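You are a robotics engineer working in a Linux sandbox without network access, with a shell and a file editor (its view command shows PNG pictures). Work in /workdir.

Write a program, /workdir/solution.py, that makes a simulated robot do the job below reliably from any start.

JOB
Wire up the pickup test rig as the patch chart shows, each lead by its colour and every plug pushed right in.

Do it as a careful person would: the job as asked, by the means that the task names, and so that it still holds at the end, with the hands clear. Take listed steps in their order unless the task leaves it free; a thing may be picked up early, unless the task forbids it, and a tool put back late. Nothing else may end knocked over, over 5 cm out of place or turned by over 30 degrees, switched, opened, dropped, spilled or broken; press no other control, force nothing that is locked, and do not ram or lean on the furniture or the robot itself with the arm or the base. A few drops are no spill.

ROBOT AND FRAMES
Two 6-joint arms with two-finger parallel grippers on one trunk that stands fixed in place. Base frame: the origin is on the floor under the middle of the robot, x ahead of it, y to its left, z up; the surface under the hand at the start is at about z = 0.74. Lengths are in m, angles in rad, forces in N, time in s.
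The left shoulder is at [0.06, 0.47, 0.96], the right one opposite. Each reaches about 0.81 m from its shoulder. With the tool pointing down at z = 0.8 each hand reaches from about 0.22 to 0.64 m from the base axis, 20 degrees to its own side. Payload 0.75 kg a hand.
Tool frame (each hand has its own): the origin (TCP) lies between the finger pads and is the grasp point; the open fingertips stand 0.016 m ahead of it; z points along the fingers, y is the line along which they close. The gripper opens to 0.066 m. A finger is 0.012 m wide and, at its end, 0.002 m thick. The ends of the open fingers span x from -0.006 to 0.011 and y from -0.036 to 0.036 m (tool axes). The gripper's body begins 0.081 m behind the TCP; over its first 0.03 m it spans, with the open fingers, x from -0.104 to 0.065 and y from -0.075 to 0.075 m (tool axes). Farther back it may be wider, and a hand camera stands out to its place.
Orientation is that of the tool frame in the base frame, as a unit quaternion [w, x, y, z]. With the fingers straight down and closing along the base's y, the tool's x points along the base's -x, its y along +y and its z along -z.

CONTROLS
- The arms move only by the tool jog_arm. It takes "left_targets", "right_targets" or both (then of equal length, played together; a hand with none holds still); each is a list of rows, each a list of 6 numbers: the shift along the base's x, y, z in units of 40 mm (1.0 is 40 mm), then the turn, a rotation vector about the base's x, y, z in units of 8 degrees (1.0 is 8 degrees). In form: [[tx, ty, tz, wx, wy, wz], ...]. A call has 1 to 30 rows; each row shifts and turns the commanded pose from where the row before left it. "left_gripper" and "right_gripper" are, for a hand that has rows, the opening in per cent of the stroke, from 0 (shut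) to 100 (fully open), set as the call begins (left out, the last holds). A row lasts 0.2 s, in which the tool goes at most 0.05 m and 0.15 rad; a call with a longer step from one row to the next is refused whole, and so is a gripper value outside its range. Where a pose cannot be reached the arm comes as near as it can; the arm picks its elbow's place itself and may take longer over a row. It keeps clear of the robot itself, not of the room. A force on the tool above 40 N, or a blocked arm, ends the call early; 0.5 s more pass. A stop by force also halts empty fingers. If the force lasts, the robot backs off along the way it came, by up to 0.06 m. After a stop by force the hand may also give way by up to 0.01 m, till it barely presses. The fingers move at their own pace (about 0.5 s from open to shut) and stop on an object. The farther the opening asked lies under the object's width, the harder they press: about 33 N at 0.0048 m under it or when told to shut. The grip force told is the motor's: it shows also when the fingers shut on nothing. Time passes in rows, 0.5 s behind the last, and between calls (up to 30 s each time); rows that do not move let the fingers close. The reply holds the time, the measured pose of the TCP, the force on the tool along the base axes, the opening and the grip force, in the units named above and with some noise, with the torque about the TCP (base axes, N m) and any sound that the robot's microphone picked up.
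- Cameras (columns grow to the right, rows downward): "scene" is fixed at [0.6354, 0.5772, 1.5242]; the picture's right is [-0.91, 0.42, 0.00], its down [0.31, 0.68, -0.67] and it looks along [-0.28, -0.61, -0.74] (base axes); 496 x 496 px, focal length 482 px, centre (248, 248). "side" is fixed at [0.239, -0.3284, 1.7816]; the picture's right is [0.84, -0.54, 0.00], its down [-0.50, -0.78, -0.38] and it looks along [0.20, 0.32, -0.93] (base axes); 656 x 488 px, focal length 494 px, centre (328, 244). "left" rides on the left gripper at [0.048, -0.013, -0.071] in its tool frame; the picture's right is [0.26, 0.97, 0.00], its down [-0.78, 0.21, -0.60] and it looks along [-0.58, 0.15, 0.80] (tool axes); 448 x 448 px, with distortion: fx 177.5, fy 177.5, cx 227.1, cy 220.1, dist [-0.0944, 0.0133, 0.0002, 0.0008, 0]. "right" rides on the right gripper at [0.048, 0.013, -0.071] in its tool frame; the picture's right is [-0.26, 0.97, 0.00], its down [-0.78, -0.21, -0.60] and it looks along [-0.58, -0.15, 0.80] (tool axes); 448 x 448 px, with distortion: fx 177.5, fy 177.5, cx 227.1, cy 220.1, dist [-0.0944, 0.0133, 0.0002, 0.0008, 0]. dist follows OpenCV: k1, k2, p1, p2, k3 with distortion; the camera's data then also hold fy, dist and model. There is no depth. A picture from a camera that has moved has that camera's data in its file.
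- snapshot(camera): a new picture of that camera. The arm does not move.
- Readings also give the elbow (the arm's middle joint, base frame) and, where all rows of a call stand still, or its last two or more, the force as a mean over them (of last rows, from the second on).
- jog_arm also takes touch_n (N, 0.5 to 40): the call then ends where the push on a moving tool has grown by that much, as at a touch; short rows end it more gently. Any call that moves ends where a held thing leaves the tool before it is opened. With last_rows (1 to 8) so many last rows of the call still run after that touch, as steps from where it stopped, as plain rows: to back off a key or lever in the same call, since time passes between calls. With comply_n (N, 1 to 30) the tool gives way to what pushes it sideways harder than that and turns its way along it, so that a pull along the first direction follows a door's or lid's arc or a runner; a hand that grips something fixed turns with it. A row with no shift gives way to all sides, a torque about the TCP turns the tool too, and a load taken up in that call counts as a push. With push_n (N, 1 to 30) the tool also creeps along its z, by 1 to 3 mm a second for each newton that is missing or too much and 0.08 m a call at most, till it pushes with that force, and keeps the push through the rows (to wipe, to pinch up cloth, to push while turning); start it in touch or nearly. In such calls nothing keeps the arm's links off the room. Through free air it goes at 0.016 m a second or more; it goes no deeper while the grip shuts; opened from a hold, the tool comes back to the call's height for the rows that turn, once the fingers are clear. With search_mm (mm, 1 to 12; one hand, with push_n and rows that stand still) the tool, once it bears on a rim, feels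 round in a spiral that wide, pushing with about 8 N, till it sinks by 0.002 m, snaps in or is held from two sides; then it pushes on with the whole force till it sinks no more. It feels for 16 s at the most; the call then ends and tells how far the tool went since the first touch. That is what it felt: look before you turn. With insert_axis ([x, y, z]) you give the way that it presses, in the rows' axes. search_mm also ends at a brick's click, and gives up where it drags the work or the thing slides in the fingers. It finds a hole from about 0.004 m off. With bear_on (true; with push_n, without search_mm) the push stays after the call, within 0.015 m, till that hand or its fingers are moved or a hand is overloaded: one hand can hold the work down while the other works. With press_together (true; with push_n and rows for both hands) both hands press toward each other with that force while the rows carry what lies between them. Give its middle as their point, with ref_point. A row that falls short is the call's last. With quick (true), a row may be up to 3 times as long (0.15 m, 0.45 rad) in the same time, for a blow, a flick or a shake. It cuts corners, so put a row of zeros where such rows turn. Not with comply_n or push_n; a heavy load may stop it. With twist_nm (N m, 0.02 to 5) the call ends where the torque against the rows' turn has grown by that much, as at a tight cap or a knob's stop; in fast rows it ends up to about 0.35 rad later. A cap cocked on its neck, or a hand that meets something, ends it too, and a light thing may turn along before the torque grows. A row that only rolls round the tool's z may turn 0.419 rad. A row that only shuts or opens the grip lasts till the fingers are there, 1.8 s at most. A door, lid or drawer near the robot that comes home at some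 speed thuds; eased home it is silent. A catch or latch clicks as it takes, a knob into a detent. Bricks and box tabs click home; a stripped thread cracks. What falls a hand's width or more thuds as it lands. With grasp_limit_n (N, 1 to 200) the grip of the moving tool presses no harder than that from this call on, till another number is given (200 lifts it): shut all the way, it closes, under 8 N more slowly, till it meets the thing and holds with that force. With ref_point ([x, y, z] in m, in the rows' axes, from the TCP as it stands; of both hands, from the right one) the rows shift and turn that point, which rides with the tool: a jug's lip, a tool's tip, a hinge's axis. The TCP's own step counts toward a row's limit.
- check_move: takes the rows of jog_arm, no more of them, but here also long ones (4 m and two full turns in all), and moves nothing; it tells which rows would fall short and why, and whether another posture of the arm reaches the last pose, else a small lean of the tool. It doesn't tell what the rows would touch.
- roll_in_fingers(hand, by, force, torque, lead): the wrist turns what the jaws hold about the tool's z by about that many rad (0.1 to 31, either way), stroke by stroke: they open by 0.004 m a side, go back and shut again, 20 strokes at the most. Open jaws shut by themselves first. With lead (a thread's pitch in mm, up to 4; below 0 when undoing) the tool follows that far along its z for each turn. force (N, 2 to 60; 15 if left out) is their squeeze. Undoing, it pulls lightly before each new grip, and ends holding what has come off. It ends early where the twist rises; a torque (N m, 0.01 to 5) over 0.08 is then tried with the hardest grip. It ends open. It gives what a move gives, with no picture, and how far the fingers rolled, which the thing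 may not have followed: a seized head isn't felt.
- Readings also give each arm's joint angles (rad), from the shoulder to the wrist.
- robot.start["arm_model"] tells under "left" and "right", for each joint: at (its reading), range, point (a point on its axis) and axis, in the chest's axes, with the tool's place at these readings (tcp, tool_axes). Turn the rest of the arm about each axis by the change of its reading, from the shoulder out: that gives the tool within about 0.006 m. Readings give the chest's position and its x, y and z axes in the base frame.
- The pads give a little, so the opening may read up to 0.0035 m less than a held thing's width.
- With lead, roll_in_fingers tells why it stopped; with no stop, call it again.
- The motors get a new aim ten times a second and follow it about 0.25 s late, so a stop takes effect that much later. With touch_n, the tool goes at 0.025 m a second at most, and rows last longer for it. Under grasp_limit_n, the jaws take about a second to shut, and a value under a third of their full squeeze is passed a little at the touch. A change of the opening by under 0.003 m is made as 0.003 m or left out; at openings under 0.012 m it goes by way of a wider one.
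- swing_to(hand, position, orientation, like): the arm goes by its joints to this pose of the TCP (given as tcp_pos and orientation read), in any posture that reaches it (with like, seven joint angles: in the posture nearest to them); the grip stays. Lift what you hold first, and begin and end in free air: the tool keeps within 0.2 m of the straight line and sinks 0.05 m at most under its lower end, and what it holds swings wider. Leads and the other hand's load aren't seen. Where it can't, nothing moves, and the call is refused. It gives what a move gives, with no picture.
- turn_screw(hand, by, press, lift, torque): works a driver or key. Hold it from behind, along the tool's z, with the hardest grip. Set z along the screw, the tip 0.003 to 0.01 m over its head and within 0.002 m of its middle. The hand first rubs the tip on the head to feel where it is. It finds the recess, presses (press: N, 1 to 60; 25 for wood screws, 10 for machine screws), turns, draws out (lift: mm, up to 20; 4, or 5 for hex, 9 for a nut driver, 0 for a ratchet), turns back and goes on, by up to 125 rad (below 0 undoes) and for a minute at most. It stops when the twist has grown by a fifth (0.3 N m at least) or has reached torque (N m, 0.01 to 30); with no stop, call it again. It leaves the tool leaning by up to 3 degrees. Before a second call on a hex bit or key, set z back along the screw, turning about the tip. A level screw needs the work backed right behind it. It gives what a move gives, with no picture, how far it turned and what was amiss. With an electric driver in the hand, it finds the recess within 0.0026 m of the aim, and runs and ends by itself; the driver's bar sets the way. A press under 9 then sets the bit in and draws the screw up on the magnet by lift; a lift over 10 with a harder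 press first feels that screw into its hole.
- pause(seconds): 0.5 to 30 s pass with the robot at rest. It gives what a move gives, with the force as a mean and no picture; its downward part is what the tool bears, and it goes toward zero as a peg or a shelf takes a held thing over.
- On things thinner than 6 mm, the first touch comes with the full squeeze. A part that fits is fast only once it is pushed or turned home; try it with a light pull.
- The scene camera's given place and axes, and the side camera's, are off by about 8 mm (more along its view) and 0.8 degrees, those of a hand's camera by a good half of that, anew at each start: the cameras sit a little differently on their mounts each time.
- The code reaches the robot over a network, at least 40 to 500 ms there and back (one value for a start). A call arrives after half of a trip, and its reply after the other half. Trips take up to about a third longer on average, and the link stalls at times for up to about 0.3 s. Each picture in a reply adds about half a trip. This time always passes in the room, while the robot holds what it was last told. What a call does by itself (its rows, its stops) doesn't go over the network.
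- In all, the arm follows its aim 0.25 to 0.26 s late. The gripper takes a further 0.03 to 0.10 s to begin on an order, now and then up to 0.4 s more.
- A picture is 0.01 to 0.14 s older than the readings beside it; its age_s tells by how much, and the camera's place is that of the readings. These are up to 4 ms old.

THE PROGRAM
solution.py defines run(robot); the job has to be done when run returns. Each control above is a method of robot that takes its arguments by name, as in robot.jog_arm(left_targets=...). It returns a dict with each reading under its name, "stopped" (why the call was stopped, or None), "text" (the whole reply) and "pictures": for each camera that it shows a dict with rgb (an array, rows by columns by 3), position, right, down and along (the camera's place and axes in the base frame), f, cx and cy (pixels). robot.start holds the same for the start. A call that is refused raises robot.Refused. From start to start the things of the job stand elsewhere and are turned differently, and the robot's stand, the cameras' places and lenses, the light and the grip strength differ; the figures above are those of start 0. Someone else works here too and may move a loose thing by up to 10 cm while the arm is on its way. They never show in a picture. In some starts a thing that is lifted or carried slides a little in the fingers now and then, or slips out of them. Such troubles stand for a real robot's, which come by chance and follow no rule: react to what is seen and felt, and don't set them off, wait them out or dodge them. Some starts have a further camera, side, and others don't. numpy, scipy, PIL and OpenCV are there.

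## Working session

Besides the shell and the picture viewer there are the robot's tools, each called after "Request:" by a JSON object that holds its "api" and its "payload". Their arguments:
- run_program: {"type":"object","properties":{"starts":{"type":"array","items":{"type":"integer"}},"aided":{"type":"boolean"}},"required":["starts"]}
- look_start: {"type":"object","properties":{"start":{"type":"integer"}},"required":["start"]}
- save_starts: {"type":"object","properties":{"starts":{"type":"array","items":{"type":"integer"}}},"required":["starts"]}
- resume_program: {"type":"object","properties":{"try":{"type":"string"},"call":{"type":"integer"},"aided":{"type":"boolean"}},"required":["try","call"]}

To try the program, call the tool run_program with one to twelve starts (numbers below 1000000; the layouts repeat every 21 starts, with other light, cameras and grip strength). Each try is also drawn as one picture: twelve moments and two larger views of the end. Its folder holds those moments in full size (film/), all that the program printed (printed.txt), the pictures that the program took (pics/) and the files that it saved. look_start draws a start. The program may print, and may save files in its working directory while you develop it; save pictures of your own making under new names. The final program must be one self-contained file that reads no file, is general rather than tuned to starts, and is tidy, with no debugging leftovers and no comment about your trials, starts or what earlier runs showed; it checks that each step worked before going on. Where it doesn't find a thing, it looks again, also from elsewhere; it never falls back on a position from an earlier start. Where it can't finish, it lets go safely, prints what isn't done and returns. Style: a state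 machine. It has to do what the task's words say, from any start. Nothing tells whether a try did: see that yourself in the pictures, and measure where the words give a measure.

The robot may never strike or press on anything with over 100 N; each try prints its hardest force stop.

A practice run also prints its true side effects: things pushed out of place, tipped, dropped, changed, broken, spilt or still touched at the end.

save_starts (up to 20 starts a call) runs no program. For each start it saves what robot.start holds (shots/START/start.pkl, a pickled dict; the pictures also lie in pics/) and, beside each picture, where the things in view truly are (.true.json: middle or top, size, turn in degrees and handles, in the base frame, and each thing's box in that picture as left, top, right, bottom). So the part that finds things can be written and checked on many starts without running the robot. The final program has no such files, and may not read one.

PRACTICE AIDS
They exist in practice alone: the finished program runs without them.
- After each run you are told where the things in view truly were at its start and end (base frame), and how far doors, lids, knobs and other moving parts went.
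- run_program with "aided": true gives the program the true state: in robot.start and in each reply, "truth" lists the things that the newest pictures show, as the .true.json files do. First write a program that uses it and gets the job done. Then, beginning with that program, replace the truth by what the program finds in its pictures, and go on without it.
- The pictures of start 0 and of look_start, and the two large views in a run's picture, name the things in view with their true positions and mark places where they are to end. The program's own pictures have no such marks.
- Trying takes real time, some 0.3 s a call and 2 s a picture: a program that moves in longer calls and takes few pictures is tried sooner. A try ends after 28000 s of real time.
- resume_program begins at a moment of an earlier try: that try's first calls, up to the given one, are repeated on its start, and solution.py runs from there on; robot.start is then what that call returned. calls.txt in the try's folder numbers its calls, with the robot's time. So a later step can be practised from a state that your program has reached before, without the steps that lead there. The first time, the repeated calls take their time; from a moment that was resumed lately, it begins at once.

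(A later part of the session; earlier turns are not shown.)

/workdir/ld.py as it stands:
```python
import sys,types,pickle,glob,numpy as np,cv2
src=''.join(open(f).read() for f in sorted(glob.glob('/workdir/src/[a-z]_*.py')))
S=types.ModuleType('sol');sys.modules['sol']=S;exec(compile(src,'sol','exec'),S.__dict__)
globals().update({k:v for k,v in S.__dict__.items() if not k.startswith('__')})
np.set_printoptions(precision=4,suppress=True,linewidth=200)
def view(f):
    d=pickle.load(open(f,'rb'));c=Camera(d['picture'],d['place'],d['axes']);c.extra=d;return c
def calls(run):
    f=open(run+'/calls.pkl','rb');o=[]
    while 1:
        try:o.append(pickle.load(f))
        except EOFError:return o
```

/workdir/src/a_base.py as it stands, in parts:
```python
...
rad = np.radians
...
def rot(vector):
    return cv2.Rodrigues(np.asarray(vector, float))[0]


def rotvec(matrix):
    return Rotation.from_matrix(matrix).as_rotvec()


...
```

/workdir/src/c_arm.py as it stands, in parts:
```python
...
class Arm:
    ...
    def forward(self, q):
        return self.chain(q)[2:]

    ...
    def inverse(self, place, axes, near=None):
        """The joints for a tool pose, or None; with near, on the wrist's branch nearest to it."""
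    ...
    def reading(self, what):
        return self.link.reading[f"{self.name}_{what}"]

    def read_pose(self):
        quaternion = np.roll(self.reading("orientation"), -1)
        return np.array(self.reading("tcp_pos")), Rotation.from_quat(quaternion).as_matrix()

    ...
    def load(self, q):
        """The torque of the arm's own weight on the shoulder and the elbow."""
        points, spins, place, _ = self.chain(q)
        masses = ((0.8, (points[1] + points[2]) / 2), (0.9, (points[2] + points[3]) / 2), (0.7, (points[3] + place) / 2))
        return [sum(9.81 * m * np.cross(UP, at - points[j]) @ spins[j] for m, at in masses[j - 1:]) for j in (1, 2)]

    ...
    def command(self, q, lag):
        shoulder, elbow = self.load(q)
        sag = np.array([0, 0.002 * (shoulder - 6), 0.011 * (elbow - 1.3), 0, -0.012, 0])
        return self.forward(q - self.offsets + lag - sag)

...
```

```bash
cd /workdir && cat > t4.py <<'E'
from ld import *
import sys
link,L,R,cal,T,t,s=pickle.load(open('runs/011_start0/ck/69.pkl','rb'))
raw=lambda:np.delete(R.reading('joint angles'),2)
q0=raw();p,A=R.command(R.joints,R.lag);qc0=R.inverse(p,A,q0)
for n,name,k,r in calls(sys.argv[1]):
    if name!='jog_arm':continue
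    link.reading.update(r)
    for w in k['right_targets']: p=p+np.array(w[:3])*.04;A=rot(np.array(w[3:])*rad(8))@A
    q=raw();qc=R.inverse(p,A,q)
    f=lambda v,m='%6.1f':' '.join(m%x for x in v*1e3)
    a,b=R.forward(q);c,d=R.read_pose()
    print(n,len(k['right_targets']),'dc',f(qc-qc0,'%5.1f'),'| dq',f(q-q0,'%3.0f'),'| e',f(qc-q,'%3.0f'),'| pose-fk',f(c-a,'%4.1f'),f(rotvec(d@b.T),'%4.1f'))
    q0,qc0=q,qc
E
python t4.py runs/016_start0
```

```text
70 3 dc   0.0 -117.1  -7.1 245.0  50.3 -269.9 | dq   0 -74   0 252  48 -279 | e  -2 -28 -21  -9  12  12 | pose-fk  0.1  0.0  0.0  1.4 -1.2 -1.2
71 1 dc   0.0  -0.0   0.0   0.0   0.0   0.0 | dq   0  -1  -2   7   1  -3 | e  -2 -27 -19 -16  11  15 | pose-fk  0.1 -0.3 -0.2 -1.1 -1.7 -0.3
72 1 dc   0.0   0.0   0.0   0.0   0.0   0.0 | dq   0   0   0   0   0   0 | e  -2 -27 -19 -16  11  15 | pose-fk  0.3 -0.3  0.5  0.7 -1.2  0.5
73 1 dc   0.0   0.0   0.0   0.0   0.0   0.0 | dq   0   0   0   0   0   0 | e  -2 -27 -19 -16  11  15 | pose-fk  0.3  0.2  1.1  0.7 -1.2  0.5
74 1 dc   0.0   3.6   0.9  -7.8  -2.3   8.7 | dq   0  -2  -2  -4   2   3 | e  -2 -21 -16 -20   7  21 | pose-fk -0.0 -0.2 -0.4  0.1 -1.3  0.0
75 1 dc   0.0   3.6   0.9  -7.8  -2.2   8.7 | dq   0   0   0  -8   0  11 | e  -2 -18 -15 -20   5  18 | pose-fk  0.2 -0.4  0.1  0.1 -0.4  0.2
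76 1 dc   0.0   3.6   0.8  -7.8  -2.2   8.7 | dq   0   0   0 -11  -2   8 | e  -2 -14 -14 -16   4  19 | pose-fk  0.1 -0.3  0.3  1.8  0.7 -2.8
77 1 dc   0.0   3.6   0.8  -7.9  -2.1   8.8 | dq   0   0   0  -5  -1   7 | e  -2 -10 -14 -19   3  21 | pose-fk  0.2 -0.1  0.4  3.1 -1.1 -0.5
78 1 dc   0.0   3.7   0.7  -7.9  -2.1   8.8 | dq   0   0   0 -16  -4  19 | e  -2  -7 -13 -11   5  11 | pose-fk  0.3  0.0  0.5  1.5 -2.1 -1.6
79 1 dc   0.0   3.7   0.7  -8.0  -2.1   8.8 | dq   0  -2   0  -3  -2   4 | e  -2  -1 -12 -16   5  16 | pose-fk  0.3 -0.6 -0.9 -1.4  0.5 -0.6
80 1 dc   0.0   3.7   0.6  -8.0  -2.0   8.9 | dq   0   0   0  -9  -1   9 | e  -2   3 -12 -15   4  15 | pose-fk -0.0 -0.4 -1.0  0.4  0.0  1.3
81 1 dc   0.0   3.7   0.6  -8.0  -2.0   8.9 | dq   0   2   2  -9  -2   8 | e  -2   4 -13 -14   4  16 | pose-fk  0.1  0.2  0.7  1.6 -0.5 -0.0
82 1 dc   0.0   3.8   0.5  -8.1  -1.9   8.9 | dq   0   0   0 -12  -4  14 | e  -2   8 -12 -10   6  11 | pose-fk  0.3  0.1  0.4  2.8 -0.5 -1.5
83 1 dc   0.0   3.8   0.5  -8.1  -1.9   9.0 | dq   0   0   0  -2  -1   2 | e  -2  12 -12 -16   5  18 | pose-fk  0.3 -0.2  0.1  1.7 -0.1 -2.0
84 1 dc   0.0   3.8   0.4  -8.1  -1.9   9.0 | dq   0   0   2 -16  -4  16 | e  -2  16 -14  -9   7  11 | pose-fk  0.2 -0.3 -0.1  1.7  0.0 -1.8
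85 1 dc   0.0   3.8   0.4  -8.2  -1.8   9.0 | dq   0   2   2  -5   0   7 | e  -2  18 -15 -12   6  13 | pose-fk  0.4  0.2  0.8  2.7 -1.0  0.1
86 1 dc   0.0   3.8   0.4  -8.2  -1.8   9.0 | dq   0   5   0 -10  -3  14 | e  -2  16 -15 -10   7   8 | pose-fk  0.5 -0.2  0.6  0.3 -2.4  1.4
87 1 dc   0.0   3.9   0.3  -8.2  -1.7   9.0 | dq   0   7   0  -4   0   1 | e  -2  13 -14 -14   5  16 | pose-fk  0.3 -0.0  0.5  3.1 -1.4 -2.0
88 1 dc   0.0   3.9   0.3  -8.2  -1.7   9.1 | dq   0   2   0 -12  -4  13 | e  -2  15 -14 -10   7  12 | pose-fk  0.4 -0.4  0.2 -1.2  0.1 -3.2
89 1 dc   0.0   3.9   0.2  -8.2  -1.7   9.1 | dq   0   1   1 -10  -2  14 | e  -2  18 -15  -9   8   7 | pose-fk  0.5 -0.2  0.0 -0.7 -1.2 -1.2
90 1 dc   0.0   0.0   0.0   0.0   0.0   0.0 | dq   0   0   0   0   0   0 | e  -2  18 -15  -9   8   7 | pose-fk  0.2 -0.6 -0.5 -1.0 -0.4 -1.6
91 1 dc   0.0   0.0   0.0   0.0   0.0   0.0 | dq  -2   0   0   0   0   0 | e  -0  18 -15  -9   8   7 | pose-fk -0.9 -0.1 -0.9 -1.5 -1.5  2.6
92 1 dc   0.0  -0.0  -0.0   0.0   0.0   0.0 | dq   0   2   2   0   0   0 | e  -0  16 -17  -9   8   7 | pose-fk -0.6  0.8  0.6  1.3 -0.7  2.4
93 1 dc   0.0   1.0   0.0  -2.1  -0.4   2.3 | dq   0   0   0  -6   0   5 | e  -0  17 -17  -5   7   5 | pose-fk -0.8  0.5  0.1  1.1 -1.0  2.5
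94 1 dc   0.0   1.0   0.0  -2.1  -0.4   2.3 | dq   0   4   0  -1  -1   0 | e  -0  14 -17  -6   8   7 | pose-fk -0.6  0.2 -0.3  0.2 -0.7 -0.7
95 1 dc   0.0   1.0   0.0  -2.1  -0.4   2.3 | dq   0   3   0   0   0   0 | e  -0  12 -17  -8   8   9 | pose-fk -0.5  0.3  0.1 -0.1 -1.1  0.6
96 1 dc   0.0   1.0   0.0  -2.1  -0.4   2.3 | dq   0   0   0   0   0   0 | e  -0  13 -17 -10   7  11 | pose-fk -0.4  0.3 -0.0 -0.1 -1.1  0.6
97 1 dc   0.0   1.0   0.0  -2.1  -0.4   2.3 | dq   0   0   0  -7   0   7 | e  -0  14 -17  -5   7   7 | pose-fk -0.5  0.4 -0.2  1.1  0.1 -0.1
98 1 dc   0.0   1.0   0.0  -2.1  -0.4   2.3 | dq   0   2   0  -4  -2   3 | e  -0  13 -17  -3   8   6 | pose-fk -0.3  0.3  0.6  1.3  0.3 -1.9
99 8 dc   0.0   1.9   0.1  -4.0  -0.7   4.4 | dq   0   0   0   0   0   0 | e  -0  15 -17  -7   8  10 | pose-fk -0.3  0.2  0.0  1.3  0.3 -1.9
100 8 dc   0.0   1.9   0.0  -4.0  -0.7   4.4 | dq   0   0   0  -5   0   9 | e  -0  17 -17  -6   7   6 | pose-fk -0.5  0.1 -0.6  0.0  1.0  0.1
101 8 dc   0.0   1.9   0.0  -4.0  -0.7   4.4 | dq   0   1   2  -5  -2   5 | e  -0  18 -19  -5   8   5 | pose-fk -0.2  0.3 -0.7  0.2  0.6 -1.0
102 8 dc   0.0   1.9   0.0  -4.0  -0.7   4.4 | dq   0   2   0   0   0   0 | e  -0  18 -19  -9   7   9 | pose-fk -0.4  0.4  0.1  2.0 -0.4 -1.0
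103 1 dc  -1.8   1.3  -2.7   2.9  -0.9  -4.4 | dq   0   0   0   0   0   0 | e  -2  19 -21  -6   7   5 | pose-fk -0.4  0.4 -0.1  1.5  1.4 -0.8
104 1 dc  -1.8   1.3  -2.7   3.0  -0.8  -4.4 | dq   0   4   0   0   0   0 | e  -4  16 -24  -3   6   1 | pose-fk -0.1  0.4  0.8  2.5 -1.2  0.2
105 1 dc  -1.8   1.3  -2.7   3.0  -0.8  -4.4 | dq  -1   0   0   3  -2  -8 | e  -5  18 -27  -3   7   4 | pose-fk  0.2  0.0  0.2 -0.3 -0.4 -1.6
106 1 dc  -1.8   1.3  -2.7   3.0  -0.8  -4.4 | dq  -2   1  -4   9   0 -11 | e  -4  18 -25  -9   6  11 | pose-fk -0.1 -0.5 -0.4 -0.1 -1.2  0.1
107 1 dc  -1.8   1.3  -2.7   3.1  -0.8  -4.5 | dq  -2   2  -1   0   0  -2 | e  -4  17 -27  -6   5   8 | pose-fk -0.4  0.4  0.1  2.5  0.2 -1.4
108 1 dc  -1.8   1.3  -2.7   3.1  -0.8  -4.5 | dq  -2   0   0   3  -1  -3 | e  -4  19 -30  -6   5   7 | pose-fk -0.2  0.6  0.4  2.7 -1.1 -0.4
109 1 dc  -1.8   1.4  -2.7   3.1  -0.8  -4.5 | dq  -1   4  -7   9   0  -9 | e  -5  16 -26 -12   5  11 | pose-fk  0.1  0.4  0.9  2.3 -2.5 -0.1
110 1 dc  -1.8   1.4  -2.8   3.2  -0.8  -4.6 | dq   0   1  -2   0   0   0 | e  -6  16 -26  -8   4   7 | pose-fk  0.2 -0.3 -0.3  1.0 -0.3  0.1
111 1 dc  -0.4  -0.6   2.3  -7.8  -3.1   9.8 | dq  -2   0  -2  -2  -4   0 | e  -5  16 -22 -14   5  17 | pose-fk  0.3 -0.6 -0.8 -0.7  1.5 -1.2
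112 1 dc  -0.4  -0.6   2.3  -7.9  -3.0   9.9 | dq  -2   2   0  -7   0  11 | e  -3  13 -20 -15   2  15 | pose-fk -0.5  0.1  0.4  1.4 -2.2  1.2
113 1 dc  -0.4  -0.6   2.3  -8.1  -3.0  10.0 | dq   0   0   0   0   0   0 | e  -4  13 -17 -23  -1  25 | pose-fk -0.4  0.2  0.4  1.4 -2.2  1.2
114 1 dc  -0.4  -0.6   2.3  -8.2  -3.0  10.1 | dq   0   0   0 -26  -9  29 | e  -4  12 -15  -6   5   7 | pose-fk -0.0  0.1  0.0  1.0  0.9 -0.5
115 1 dc  -0.4  -0.5   2.3  -8.3  -2.9  10.3 | dq   0   0   0  -5  -5   2 | e  -5  12 -13  -9   7  15 | pose-fk  0.5 -0.5 -0.3 -0.3 -0.5 -1.4
116 1 dc  -0.4  -0.5   2.3  -8.5  -2.9  10.4 | dq  -2   0   0   0   0   0 | e  -3  11 -10 -17   4  25 | pose-fk -0.7 -0.0 -0.7 -0.3 -0.5  0.6
117 1 dc  -0.4  -0.5   2.3  -8.6  -2.9  10.5 | dq   0   0   7 -37  -3  44 | e  -3  10 -15  11   4  -8 | pose-fk -0.9  0.2 -0.4  0.5 -0.4  0.2
118 1 dc  -0.4  -0.5   2.3  -8.7  -2.8  10.6 | dq   0   0   2   0   0   0 | e  -4  10 -15   2   1   2 | pose-fk -0.7  0.7 -0.1  1.0  0.1  2.2
```

```bash
cd /workdir && ls && ls src runs && wc -l src/*.py *.py && cat mk.sh && cat src/a_base.py
```

```text
__pycache__
ba.py
cam.py
exp1.py
exp2.py
exp3.py
explib.py
fr.py
fr2.py
kfit.py
kin.py
ld.py
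lib.py
mk.sh
mock.py
model.pkl
mont.py
panel0.py
panel1.py
pics
runs
shots
solution.py
src
start0
t1.py
t2.py
t3.py
t4.py
tr.py
v
views.pkl
zoom.py
runs:
003_start0
004_start0
004_start1
005_start0
005_start1
005_start2
005_start3
006_start0
006_start1
006_start2
006_start3
007_start4
007_start5
007_start6
008_start0
009_start0
010_start0
011_start0
012_start0
013_start0
014_start0
015_start0
016_start0

src:
a_base.py
b_panel.py
c_arm.py
dev.py
  122 src/a_base.py
  150 src/b_panel.py
  256 src/c_arm.py
   30 src/dev.py
   17 ba.py
   32 cam.py
   41 exp1.py
   27 exp2.py
   34 exp3.py
   16 explib.py
   19 fr.py
   22 fr2.py
   42 kfit.py
   16 kin.py
   12 ld.py
   73 lib.py
   23 mock.py
   14 mont.py
   65 panel0.py
  104 panel1.py
  585 solution.py
   17 t1.py
    4 t2.py
   12 t3.py
   14 t4.py
   15 tr.py
    7 zoom.py
 1769 total
#!/bin/bash
cd /workdir; cat src/[a-z]_*.py src/dev.py $1 > solution.py
"""Wires up the pickup test rig as its patch chart shows."""
import cv2
import numpy as np
from scipy.ndimage import map_coordinates
from scipy.optimize import least_squares
from scipy.spatial.transform import Rotation

# ---------------------------------------------------------------- geometry

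UP = np.array([0.0, 0.0, 1.0])
rad = np.radians
norm = np.linalg.norm


def rot(vector):
    return cv2.Rodrigues(np.asarray(vector, float))[0]


def rotvec(matrix):
    return Rotation.from_matrix(matrix).as_rotvec()


def rot_y(angle):
    c, s = np.cos(angle), np.sin(angle)
    return np.array([[c, 0, s], [0, 1, 0], [-s, 0, c]])


def rot_z(angle):
    c, s = np.cos(angle), np.sin(angle)
    return np.array([[c, -s, 0], [s, c, 0], [0, 0, 1]])


def unit(vector):
    return vector / (norm(vector, axis=-1, keepdims=True) + 1e-12)


def wrap(angle):
    return (angle + np.pi) % (2 * np.pi) - np.pi


def heading(yaw):
    return np.array([np.cos(yaw), np.sin(yaw), 0.0])


def leaning(yaw, tilt):
    """Tool axes with the fingers tilted from straight down toward yaw, the camera underneath."""
    return rot_z(yaw) @ rot_y(-tilt) @ np.diag([-1.0, 1.0, -1.0])


def plane_grid(x0, x1, y0, y1, z, step):
    """Points of a level plane, laid out as seen from above with x up and y to the left."""
    xs, ys = np.arange(x1, x0 - step / 2, -step), np.arange(y1, y0 - step / 2, -step)
    return np.stack(np.broadcast_arrays(xs[:, None], ys[None, :], z), -1)


class Camera:
    """A picture with its lens and its place."""

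    def __init__(self, picture, place=None, axes=None):
        self.picture, self.rgb = picture, picture["rgb"]
        self.place = np.array(picture["position"], float) if place is None else place
        if axes is None:
            u, _, v = np.linalg.svd(np.array([picture["right"], picture["down"], picture["along"]], float).T)
            axes = u @ v
        self.axes = axes
        self.focal = np.array([picture["f"], picture.get("fy", picture["f"])])
        self.centre = np.array([picture["cx"], picture["cy"]]) - 0.5
        self.dist = np.array(picture.get("dist", np.zeros(5)), float)
        self.size = np.array(self.rgb.shape[1::-1])

    def moved(self, change):
        return Camera(self.picture, self.place + change[:3], rot(change[3:]) @ self.axes)

    def in_frame(self, origin, axes):
        return Camera(self.picture, (self.place - origin) @ axes, axes.T @ self.axes)

    def distort(self, x, y):
        k1, k2, p1, p2, k3 = self.dist
        r = x * x + y * y
        gain = 1 + r * (k1 + r * (k2 + r * k3))
        return x * gain + 2 * p1 * x * y + p2 * (r + 2 * x * x), y * gain + p1 * (r + 2 * y * y) + 2 * p2 * x * y

    def project(self, points):
        local = (np.asarray(points) - self.place) @ self.axes
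        depth = np.maximum(local[..., 2], 1e-4)
        x, y = self.distort(np.clip(local[..., 0] / depth, -4, 4), np.clip(local[..., 1] / depth, -4, 4))
        return np.stack([x, y], -1) * self.focal + self.centre

    def rays(self, pixels):
        goal = (np.asarray(pixels, float) - self.centre) / self.focal
        x, y = goal[..., 0], goal[..., 1]
        for _ in range(20):
            a, b = self.distort(x, y)
            x, y = x + goal[..., 0] - a, y + goal[..., 1] - b
        return unit(np.stack([x, y, np.ones_like(x)], -1) @ self.axes.T)

    def on_level(self, pixels, z):
        rays = self.rays(pixels)
        return self.place + rays * ((z - self.place[2]) / np.minimum(rays[..., 2], -1e-3))[..., None]

    def sees(self, points, border=3):
        pixels = self.project(points)
        ahead = (np.asarray(points) - self.place) @ self.axes[:, 2] > 0.015
        return ahead & ((pixels > border) & (pixels < self.size - border - 1)).all(-1)

    def sample(self, points, image=None):
        pixels = self.project(points).astype(np.float32)
        return cv2.remap(self.rgb if image is None else image, pixels[..., 0], pixels[..., 1], cv2.INTER_LINEAR)


def robust_fit(residuals, start, prior, spread, scales):
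    """Gauss-Newton with outlier weights; returns the parameters, their residuals and information."""
    x, stiffness = np.array(start, float), np.diag(1 / np.asarray(spread, float) ** 2)
    for scale in scales:
        r = residuals(x)
        jacobian = np.stack([(residuals(x + e) - r) / 1e-5 for e in np.eye(len(x)) * 1e-5], -1)
        weights = 1 / (scale * (1 + (r / scale) ** 2)) ** 2
        information = jacobian.T @ (jacobian * weights[:, None]) + stiffness
        x -= np.linalg.solve(information, jacobian.T @ (weights * r) + stiffness @ (x - prior))
    return x, residuals(x), information
```

```bash
cd /workdir && cat src/b_panel.py src/c_arm.py
```

```text
# ---------------------------------------------------------------- the rig
# Panel frame: origin in the middle of the rig's top, x to its back, y to its left.

SOCKETS = {
    "SWITCH 1": (-0.034, 0.164), "SWITCH 2": (-0.034, 0.126), "SWITCH 3": (-0.034, 0.088),
    "SWITCH OUT": (-0.034, 0.044), "VOLUME IN": (-0.034, -0.008), "VOLUME OUT": (-0.034, -0.052),
    "TONE IN": (-0.034, -0.108), "TONE OUT": (-0.034, -0.152),
    "NECK": (0.028, 0.140), "MIDDLE": (0.028, 0.050), "BRIDGE": (0.028, -0.040), "METER": (0.028, -0.140),
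}
RING_RADIUS = 0.0091
FRAME_X = (-0.08985, -0.0163)
FRAME_Y = ((0.0221, 0.1838), (-0.0759, 0.0138), (-0.1838, -0.08415))
LABEL_WIDTHS = {"1": 0.007, "2": 0.007, "3": 0.007, "OUT": 0.030, "IN": 0.014,
                "NECK": 0.041, "MIDDLE": 0.049, "BRIDGE": 0.049, "METER": 0.049}
TITLES = (("SWITCH", 0.156, 0.046, 0.008), ("VOLUME", -0.014, 0.045, 0.008), ("TONE", -0.112, 0.044, 0.011))
RIG_HALF = np.array([0.095, 0.198])
RIG_HEIGHT = 0.042


def draw_print(step):
    """The panel's white print, as plane_grid lays out 0.3 by 0.48 m about its middle."""
    fine = 0.0002
    image = np.zeros((1500, 2400), np.uint8)

    def pixel(x, y):
        return int(round((0.24 - y) / fine)), int(round((0.15 - x) / fine))

    labels = [(text, -0.0762, y, width, height) for text, y, width, height in TITLES]
    for name, (x, y) in SOCKETS.items():
        cv2.circle(image, pixel(x, y), int(RING_RADIUS / fine), 255, 5)
        text = name.split()[-1]
        labels.append((text, x - 0.0178, y, LABEL_WIDTHS[text], 0.0105))
    for y0, y1 in FRAME_Y:
        cv2.rectangle(image, pixel(FRAME_X[0], y0), pixel(FRAME_X[1], y1), 255, 4)
    for text, x, y, width, height in labels:
        glyphs = cv2.putText(np.zeros((60, 400), np.uint8), text, (5, 50), 0, 1.6, 255, 6)
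        left, top, w, h = cv2.boundingRect(glyphs)
        glyphs = cv2.resize(glyphs[top:top + h, left:left + w], (int(width / fine), int(height / fine)))
        left, top = pixel(x + height / 2, y + width / 2)
        image[top:top + glyphs.shape[0], left:left + glyphs.shape[1]] |= glyphs
    image = cv2.resize(image, None, fx=fine / step, fy=fine / step, interpolation=cv2.INTER_AREA)
    return cv2.GaussianBlur(image.astype(np.float32) / 255, (0, 0), 1.2)


def print_lines():
    """Points on the printed rings and frames, and the direction across the line at each."""
    angles = np.arange(-10, 11) * np.pi / 12
    spokes = np.c_[np.cos(angles), np.sin(angles), 0 * angles]
    lines = [(np.r_[centre, 0] + RING_RADIUS * spoke, spoke) for centre in SOCKETS.values() for spoke in spokes]
    for y0, y1 in FRAME_Y:
        lines += [((x, y, 0), (1, 0, 0)) for x in FRAME_X for y in np.arange(y0 + 0.006, y1 - 0.005, 0.005)]
        lines += [((x, y, 0), (0, 1, 0)) for y in (y0, y1) for x in np.linspace(-0.084, -0.022, 13)]
    return np.array(lines).transpose(1, 0, 2)


PRINT_FINE, PRINT_COARSE = draw_print(0.001), draw_print(0.002)
LINE_POINTS, LINE_NORMALS = print_lines()


def whiteness(rgb):
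    return np.log(rgb.astype(np.float32).min(-1) + 20)


def thin_white(rgb, width):
    image = cv2.morphologyEx(whiteness(rgb), cv2.MORPH_TOPHAT, np.ones((width, width), np.uint8))
    return cv2.GaussianBlur(np.minimum(image, 0.7), (0, 0), 1.0)


def search_panel(camera, z):
    """The likeliest places and turns of the rig in a picture, best first."""
    grid = plane_grid(0.2, 0.85, -0.55, 0.4, z, 0.002)
    image = thin_white(camera.sample(grid), 7)
    rows, columns = PRINT_COARSE.shape
    window = np.zeros_like(PRINT_COARSE)
    window[53:123, 24:216] = 1
    guesses = []
    for angle in np.arange(-36, 36.1, 1.5):
        turn = cv2.getRotationMatrix2D((columns / 2, rows / 2), angle, 1)
        mask, template = (cv2.warpAffine(a, turn, (columns, rows)) for a in (window, PRINT_COARSE))
        template = (template - (template * mask).sum() / mask.sum()) * mask
        match = cv2.matchTemplate(image, template, cv2.TM_CCORR) / (template ** 2).sum()
        i, j = np.unravel_index(match.argmax(), match.shape)
        guesses.append((match[i, j], np.r_[grid[i + rows // 2, j + columns // 2], rad(angle)]))
    return [pose for _, pose in sorted(guesses, key=lambda guess: -guess[0])]


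def match_labels(camera, reach):
    """Finds patches of the print within reach millimetres; returns panel points and their pixels."""
    grid = plane_grid(-0.1495, 0.1495, -0.2395, 0.2395, 0, 0.001)
    image = thin_white(camera.sample(grid), 11)
    spots = [(x - 0.006, y) for x, y in SOCKETS.values()]
    spots += [(-0.076, y) for y in (0.16, 0.02, -0.02, -0.07, -0.11, -0.16)]
    points, pixels = [], []
    for x, y in spots:
        i, j = int((0.15 - x) * 1000), int((0.24 - y) * 1000)
        if not camera.sees(grid[i, j], 10):
            continue
        area = image[i - 20 - reach:i + 21 + reach, j - 24 - reach:j + 25 + reach]
        match = cv2.matchTemplate(area, PRINT_FINE[i - 20:i + 21, j - 24:j + 25], cv2.TM_CCOEFF_NORMED)
        a, b = np.unravel_index(match.argmax(), match.shape)
        if match[a, b] > 0.5 and min(a, b) > 0 and max(a, b) < 2 * reach:
            points.append(grid[i, j])
            pixels.append(camera.project(grid[i + a - reach, j + b - reach]))
    return np.array(points), np.array(pixels)


def match_lines(camera, reach):
    """Finds the printed lines within reach millimetres; returns panel points, pixels and normals."""
    image = cv2.GaussianBlur(whiteness(camera.rgb), (0, 0), 0.6)
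    pixels = camera.project(LINE_POINTS)
    along = unit(camera.project(LINE_POINTS + np.cross(LINE_NORMALS, UP) * 1e-4) - pixels)
    across = along[:, ::-1] * [1, -1]
    per_mm = 10 * abs(((camera.project(LINE_POINTS + LINE_NORMALS * 1e-4) - pixels) * across).sum(1))
    steps = np.linspace(-1, 1, 17) * np.maximum(reach * per_mm, 1.2)[:, None]
    flank = np.maximum(1.6, 1.1 * per_mm)[:, None]

    def profile(offsets):
        spots = pixels[:, None] + offsets[..., None] * across[:, None]
        return sum(map_coordinates(image, (spots + k * along[:, None]).T[::-1], order=1).T for k in (-1, 0, 1)) / 3

    middle, left, right = profile(steps), profile(steps - flank), profile(steps + flank)
    ridge = middle - (left + right) / 2
    rows, best = np.arange(len(ridge)), ridge.argmax(1).clip(1, 15)
    a, b, c = (ridge[rows, best + k] for k in (-1, 0, 1))
    good = camera.sees(LINE_POINTS, 6) & (per_mm > 0.35) & (b >= a) & (b >= c)
    good &= (middle - np.maximum(left, right))[rows, best] > 0.05
    offsets = steps[rows, best] + (steps[:, 1] - steps[:, 0]) * (a - c) / (2 * (a - 2 * b + c) - 1e-9)
    return LINE_POINTS[good], (pixels + offsets[:, None] * across)[good], across[good]


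def track_panel(camera, reaches, spread):
    """Corrects a camera given in the panel frame; returns it with the fit's information, or None."""
    change, zero, spread = np.zeros(6), np.zeros(6), np.repeat(spread, 3)
    for reach in reaches:
        points, pixels = match_labels(camera.moved(change), reach)
        if len(points) < 3:
            return None
        scales = np.maximum(reach * np.array([1.5, 1, 1, 0.5, 0.5, 0.25, 0.25, 0.15]), 1)
        change = robust_fit(lambda x: (camera.moved(x).project(points) - pixels).ravel(), change, zero, spread, scales)[0]
    for reach in (3, 2, 1.5):
        points, pixels, across = match_lines(camera.moved(change), reach)
        if len(points) < 50:
            return None
        change, errors, information = robust_fit(lambda x: ((camera.moved(x).project(points) - pixels) * across).sum(1),
                                                 change, zero, spread, [reach / 2, reach / 3, reach / 3])
    if (abs(errors) < 0.5).mean() < 0.85:
        return None
    return camera.moved(change), information


# ---------------------------------------------------------------- the arms

UPPER_ARM = np.array([0.0596, 0.0, 0.3])
FOREARM, HAND = 0.3, 0.1997
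ROW_SHIFT, ROW_TURN = 0.04, rad(8)


class Arm:
    """One arm: its calibrated kinematics, and moves that allow for the joints' friction.

    Joint vectors and poses are the true ones, that is the readings with the offsets added.
    """

    def __init__(self, link, name):
        self.link, self.name = link, name
        model = link.reading["arm_model"][name]
        self.side = np.sign(model["axis"][0][2])
        self.shoulder = np.array(model["point"][1]) + np.round(link.reading["chest position"], 2)
        self.limits = np.delete(model["range"], 2, 0).T
        self.offsets, self.mount_error = np.zeros(6), np.zeros(6)
        self.lag = np.zeros(6)
        self.opening = 100
        place, axes = self.read_pose()
        camera = Camera(link.reading["pictures"][name]).in_frame(place, axes)
        self.mount = camera.place, camera.axes

    def chain(self, q):
        """A point on each joint's axis, the axes, and the tool's pose."""
        waist = rot_z(self.side * q[0])
        upper = waist @ rot_y(q[1])
        elbow = self.shoulder + upper @ UPPER_ARM
        fore = upper @ rot_y(q[2])
        wrist = elbow + fore[:, 2] * FOREARM
        rolled = fore @ rot_z(self.side * q[3])
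        axes = rolled @ rot_y(q[4]) @ rot_z(self.side * q[5])
        points = np.array([self.shoulder, self.shoulder, elbow, wrist, wrist, wrist])
        spins = np.array([self.side * UP, waist[:, 1], waist[:, 1],
                          self.side * fore[:, 2], rolled[:, 1], self.side * axes[:, 2]])
        return points, spins, wrist + axes[:, 2] * HAND, axes

    def forward(self, q):
        return self.chain(q)[2:]

    def jacobian(self, q):
        points, spins, place, _ = self.chain(q)
        return np.c_[np.cross(spins, place - points), spins].T

    def inverse(self, place, axes, near=None):
        """The joints for a tool pose, or None; with near, on the wrist's branch nearest to it."""
        reach = place - axes[:, 2] * HAND - self.shoulder
        upper, crook = norm(UPPER_ARM), np.arctan2(UPPER_ARM[0], UPPER_ARM[2])
        cosine = (reach @ reach - upper ** 2 - FOREARM ** 2) / (2 * upper * FOREARM)
        if abs(cosine) > 1:
            return None
        waist, bend = np.arctan2(reach[1], reach[0]), np.arccos(cosine)
        lift = np.arctan2(norm(reach[:2]), reach[2]) - np.arctan2(FOREARM * np.sin(bend), upper + FOREARM * cosine)
        m = (rot_z(waist) @ rot_y(lift + bend)).T @ axes
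        q = np.array([self.side * waist, lift - crook, bend + crook, self.side * np.arctan2(m[1, 2], m[0, 2]),
                      np.arccos(np.clip(m[2, 2], -1, 1)), self.side * np.arctan2(m[2, 1], -m[2, 0])])
        if near is None:
            return q
        flipped = np.r_[q[:3], q[3] + np.pi, -q[4], q[5] + np.pi]
        return min((near + wrap(each - near) for each in (q, flipped)), key=lambda each: norm(each - near))

    def slack(self, q):
        """How far the joints are from their stops, the stretched arm and the straight wrist."""
        if q is None:
            return -1.0
        return min((q - self.limits[0]).min(), (self.limits[1] - q).min(), q[2] - 0.4, abs(q[4]) - 0.1)

    def reading(self, what):
        return self.link.reading[f"{self.name}_{what}"]

    def read_pose(self):
        quaternion = np.roll(self.reading("orientation"), -1)
        return np.array(self.reading("tcp_pos")), Rotation.from_quat(quaternion).as_matrix()

    def read_joints(self, pose=None):
        """The joint readings, sharpened by the steadier reading of the tool's pose."""
        q = np.delete(self.reading("joint angles"), 2)
        place, axes = pose or self.read_pose()
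        weights = np.repeat([10.0, 2.0], 3)
        for _ in range(2):
            at, turned = self.forward(q)
            jacobian = self.jacobian(q) * weights[:, None]
            error = np.r_[place - at, rotvec(axes @ turned.T)] * weights
            q = q + np.linalg.solve(jacobian.T @ jacobian + 0.1 * np.eye(6), jacobian.T @ error)
        return q

    @property
    def joints(self):
        return self.read_joints() + self.offsets

    @property
    def pose(self):
        return self.forward(self.joints)

    def camera_pose(self, q, mount_error=None):
        error = self.mount_error if mount_error is None else mount_error
        place, axes = self.forward(q)
        return place + axes @ (self.mount[0] + error[:3]), axes @ rot(error[3:]) @ self.mount[1]

    def look(self):
        """A picture from the hand, with the camera's calibrated place; its joints are the read ones."""
        picture = self.link.call("snapshot", camera=self.name)["pictures"][self.name]
        given = Camera(picture)
        axes = given.axes @ self.mount[1].T
        q = self.read_joints((given.place - axes @ self.mount[0], axes))
        camera = Camera(picture, *self.camera_pose(q + self.offsets))
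        camera.joints = q
        return camera

    def load(self, q):
        """The torque of the arm's own weight on the shoulder and the elbow."""
        points, spins, place, _ = self.chain(q)
        masses = ((0.8, (points[1] + points[2]) / 2), (0.9, (points[2] + points[3]) / 2), (0.7, (points[3] + place) / 2))
        return [sum(9.81 * m * np.cross(UP, at - points[j]) @ spins[j] for m, at in masses[j - 1:]) for j in (1, 2)]

    def friction(self, q):
        """How far each joint's command runs ahead of it in a slow move."""
        shoulder, elbow = np.abs(self.load(q))
        return np.array([2.4, 10.5 + 1.1 * shoulder, 4.0 + elbow, 2.0, 3.0, 2.0]) / 1000

    def command(self, q, lag):
        shoulder, elbow = self.load(q)
        sag = np.array([0, 0.002 * (shoulder - 6), 0.011 * (elbow - 1.3), 0, -0.012, 0])
        return self.forward(q - self.offsets + lag - sag)

    def follow(self, path, still=0, opening=None, **options):
        """Runs through joint vectors, one a row; returns the last reply."""
        q, lag = self.joints, self.lag
        poses = [self.command(q, lag)]
        for goal in path:
            lag = np.where(abs(goal - q) > 2e-4, np.sign(goal - q) * self.friction(goal), lag)
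            q = goal
            poses.append(self.command(q, lag))
        rows = []
        for (p0, r0), (p1, r1) in zip(poses, poses[1:]):
            shift, turn = p1 - p0, rotvec(r1 @ r0.T)
            parts = int(max(norm(shift) / 0.048, norm(turn) / 0.145)) + 1
            rows += [list(np.r_[shift / ROW_SHIFT, turn / ROW_TURN] / parts)] * parts
        rows += [[0.0] * 6] * still
        if opening is not None:
            self.opening = options[f"{self.name}_gripper"] = opening
        self.lag = lag
        for first in range(0, len(rows), 30):
            reply = self.link.call("jog_arm", **{f"{self.name}_targets": rows[first:first + 30]}, **options)
            if reply["stopped"]:
                break
        return reply

    def joint_path(self, start, goal, step=0.035):
        """Evenly spaced joint vectors from start to goal, the start left out."""
        probes = [self.forward(q) for q in np.linspace(start, goal, 9)]
        longest = max(max(norm(b[0] - a[0]) / step, norm(rotvec(b[1] @ a[1].T)) / 0.13) for a, b in zip(probes, probes[1:]))
        count = int(max(8 * longest, abs(goal - start).max() / 0.15)) + 1
        return list(np.linspace(start, goal, count + 1)[1:])

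    def straight_path(self, start, place, axes=None, step=0.03):
        """Joint vectors that carry the tool along a line, or None where that leaves the arm's reach."""
        p0, r0 = self.forward(start)
        turn = np.zeros(3) if axes is None else rotvec(axes @ r0.T)
        count = int(max(norm(place - p0) / step, norm(turn) / 0.12)) + 1
        path = [start]
        for share in np.arange(1, count + 1) / count:
            q = self.inverse(p0 + share * (place - p0), rot(share * turn) @ r0, path[-1])
            if q is None:
                return None
            path.append(q)
        return path[1:]

    def settle(self, goal, tolerance=0.001, tries=4):
        """Brings the tool to the pose of these joints in small steps; tells whether it got there."""
        place, axes = self.forward(goal)
        for attempt in range(tries + 1):
            q = self.joints
            at, turned = self.forward(q)
            if norm(at - place) < tolerance and norm(rotvec(axes @ turned.T)) < 15 * tolerance:
                return True
            if attempt < tries:
                target = np.where(abs(goal - q) > 0.001, goal, q)
                self.follow(np.linspace(q, target, int(norm(at - place) / 0.008) + 3)[1:], still=1)
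        return False

    def grip(self, opening, **options):
        self.follow([], still=4, opening=opening, **options)
        return self.reading("gripper_width")


class Link:
    """The robot, with its newest readings."""

    def __init__(self, robot):
        self.robot, self.reading = robot, dict(robot.start)

    def call(self, control, **arguments):
        reply = getattr(self.robot, control)(**arguments)
        self.reading.update({key: value for key, value in reply.items() if key != "pictures"})
        return reply


class Calibration:
    """Joint offsets, camera mounts and the rig's pose, fitted to the hands' views of the panel."""

    SPREAD = np.r_[0.03, 0.015, 0.015, 0.06, 0.04, 0.06, [0.005] * 3, [0.008] * 3]
    MODEL_NOISE = np.diag(np.repeat([0.0003, 0.0012], 3) ** 2)

    def __init__(self, arms, table):
        self.arms, self.views = arms, []
        self.rig = np.array([0.5, -0.07, table + RIG_HEIGHT, 0.0])
        self.panel_z = self.rig[2]

    def on_panel(self, camera, rig=None):
        rig = self.rig if rig is None else rig
        return camera.in_frame(rig[:3], rot_z(rig[3]))

    def to_base(self, point):
        return self.rig[:3] + rot_z(self.rig[3]) @ point

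    def count(self, arm):
        return sum(view[0] is arm for view in self.views)

    def add(self, arm, camera):
        """Takes a picture into the fit; tells whether it showed the panel."""
        known = self.count(arm)
        guesses = [self.rig] if known else search_panel(camera, self.rig[2])[:12:3]
        for rig in guesses:
            reaches = (28, 12, 5) if known < 3 else (12, 5)
            found = track_panel(self.on_panel(camera, rig), reaches, (0.01, 0.06))
            if found:
                if not self.views:
                    self.rig = rig
                seen, information = found
                weight = np.linalg.cholesky(np.linalg.inv(np.linalg.inv(information) + self.MODEL_NOISE)).T
                self.views.append((arm, camera.joints, seen.place, seen.axes, weight))
                self.fit()
                return True
        return False

    def fit(self):
        def residuals(x):
            turn, errors = rot_z(x[3]), [x[4:] / np.tile(self.SPREAD, len(self.arms)), [(x[2] - self.panel_z) / 0.004]]
            for arm, q, place, axes, weight in self.views:
                own = x[4:].reshape(-1, 12)[self.arms.index(arm)]
                at, turned = arm.camera_pose(q + own[:6], own[6:])
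                errors.append(weight @ np.r_[(at - x[:3]) @ turn - place, rotvec(turn.T @ turned @ axes.T)])
            return np.concatenate(errors)

        start = np.concatenate([self.rig] + [np.r_[arm.offsets, arm.mount_error] for arm in self.arms])
        result = least_squares(residuals, start, loss="soft_l1", f_scale=3, x_scale=0.01, ftol=1e-4)
        self.rig = result.x[:4]
        for arm, own in zip(self.arms, result.x[4:].reshape(-1, 12)):
            arm.offsets, arm.mount_error = own[:6], own[6:]
        return result
```

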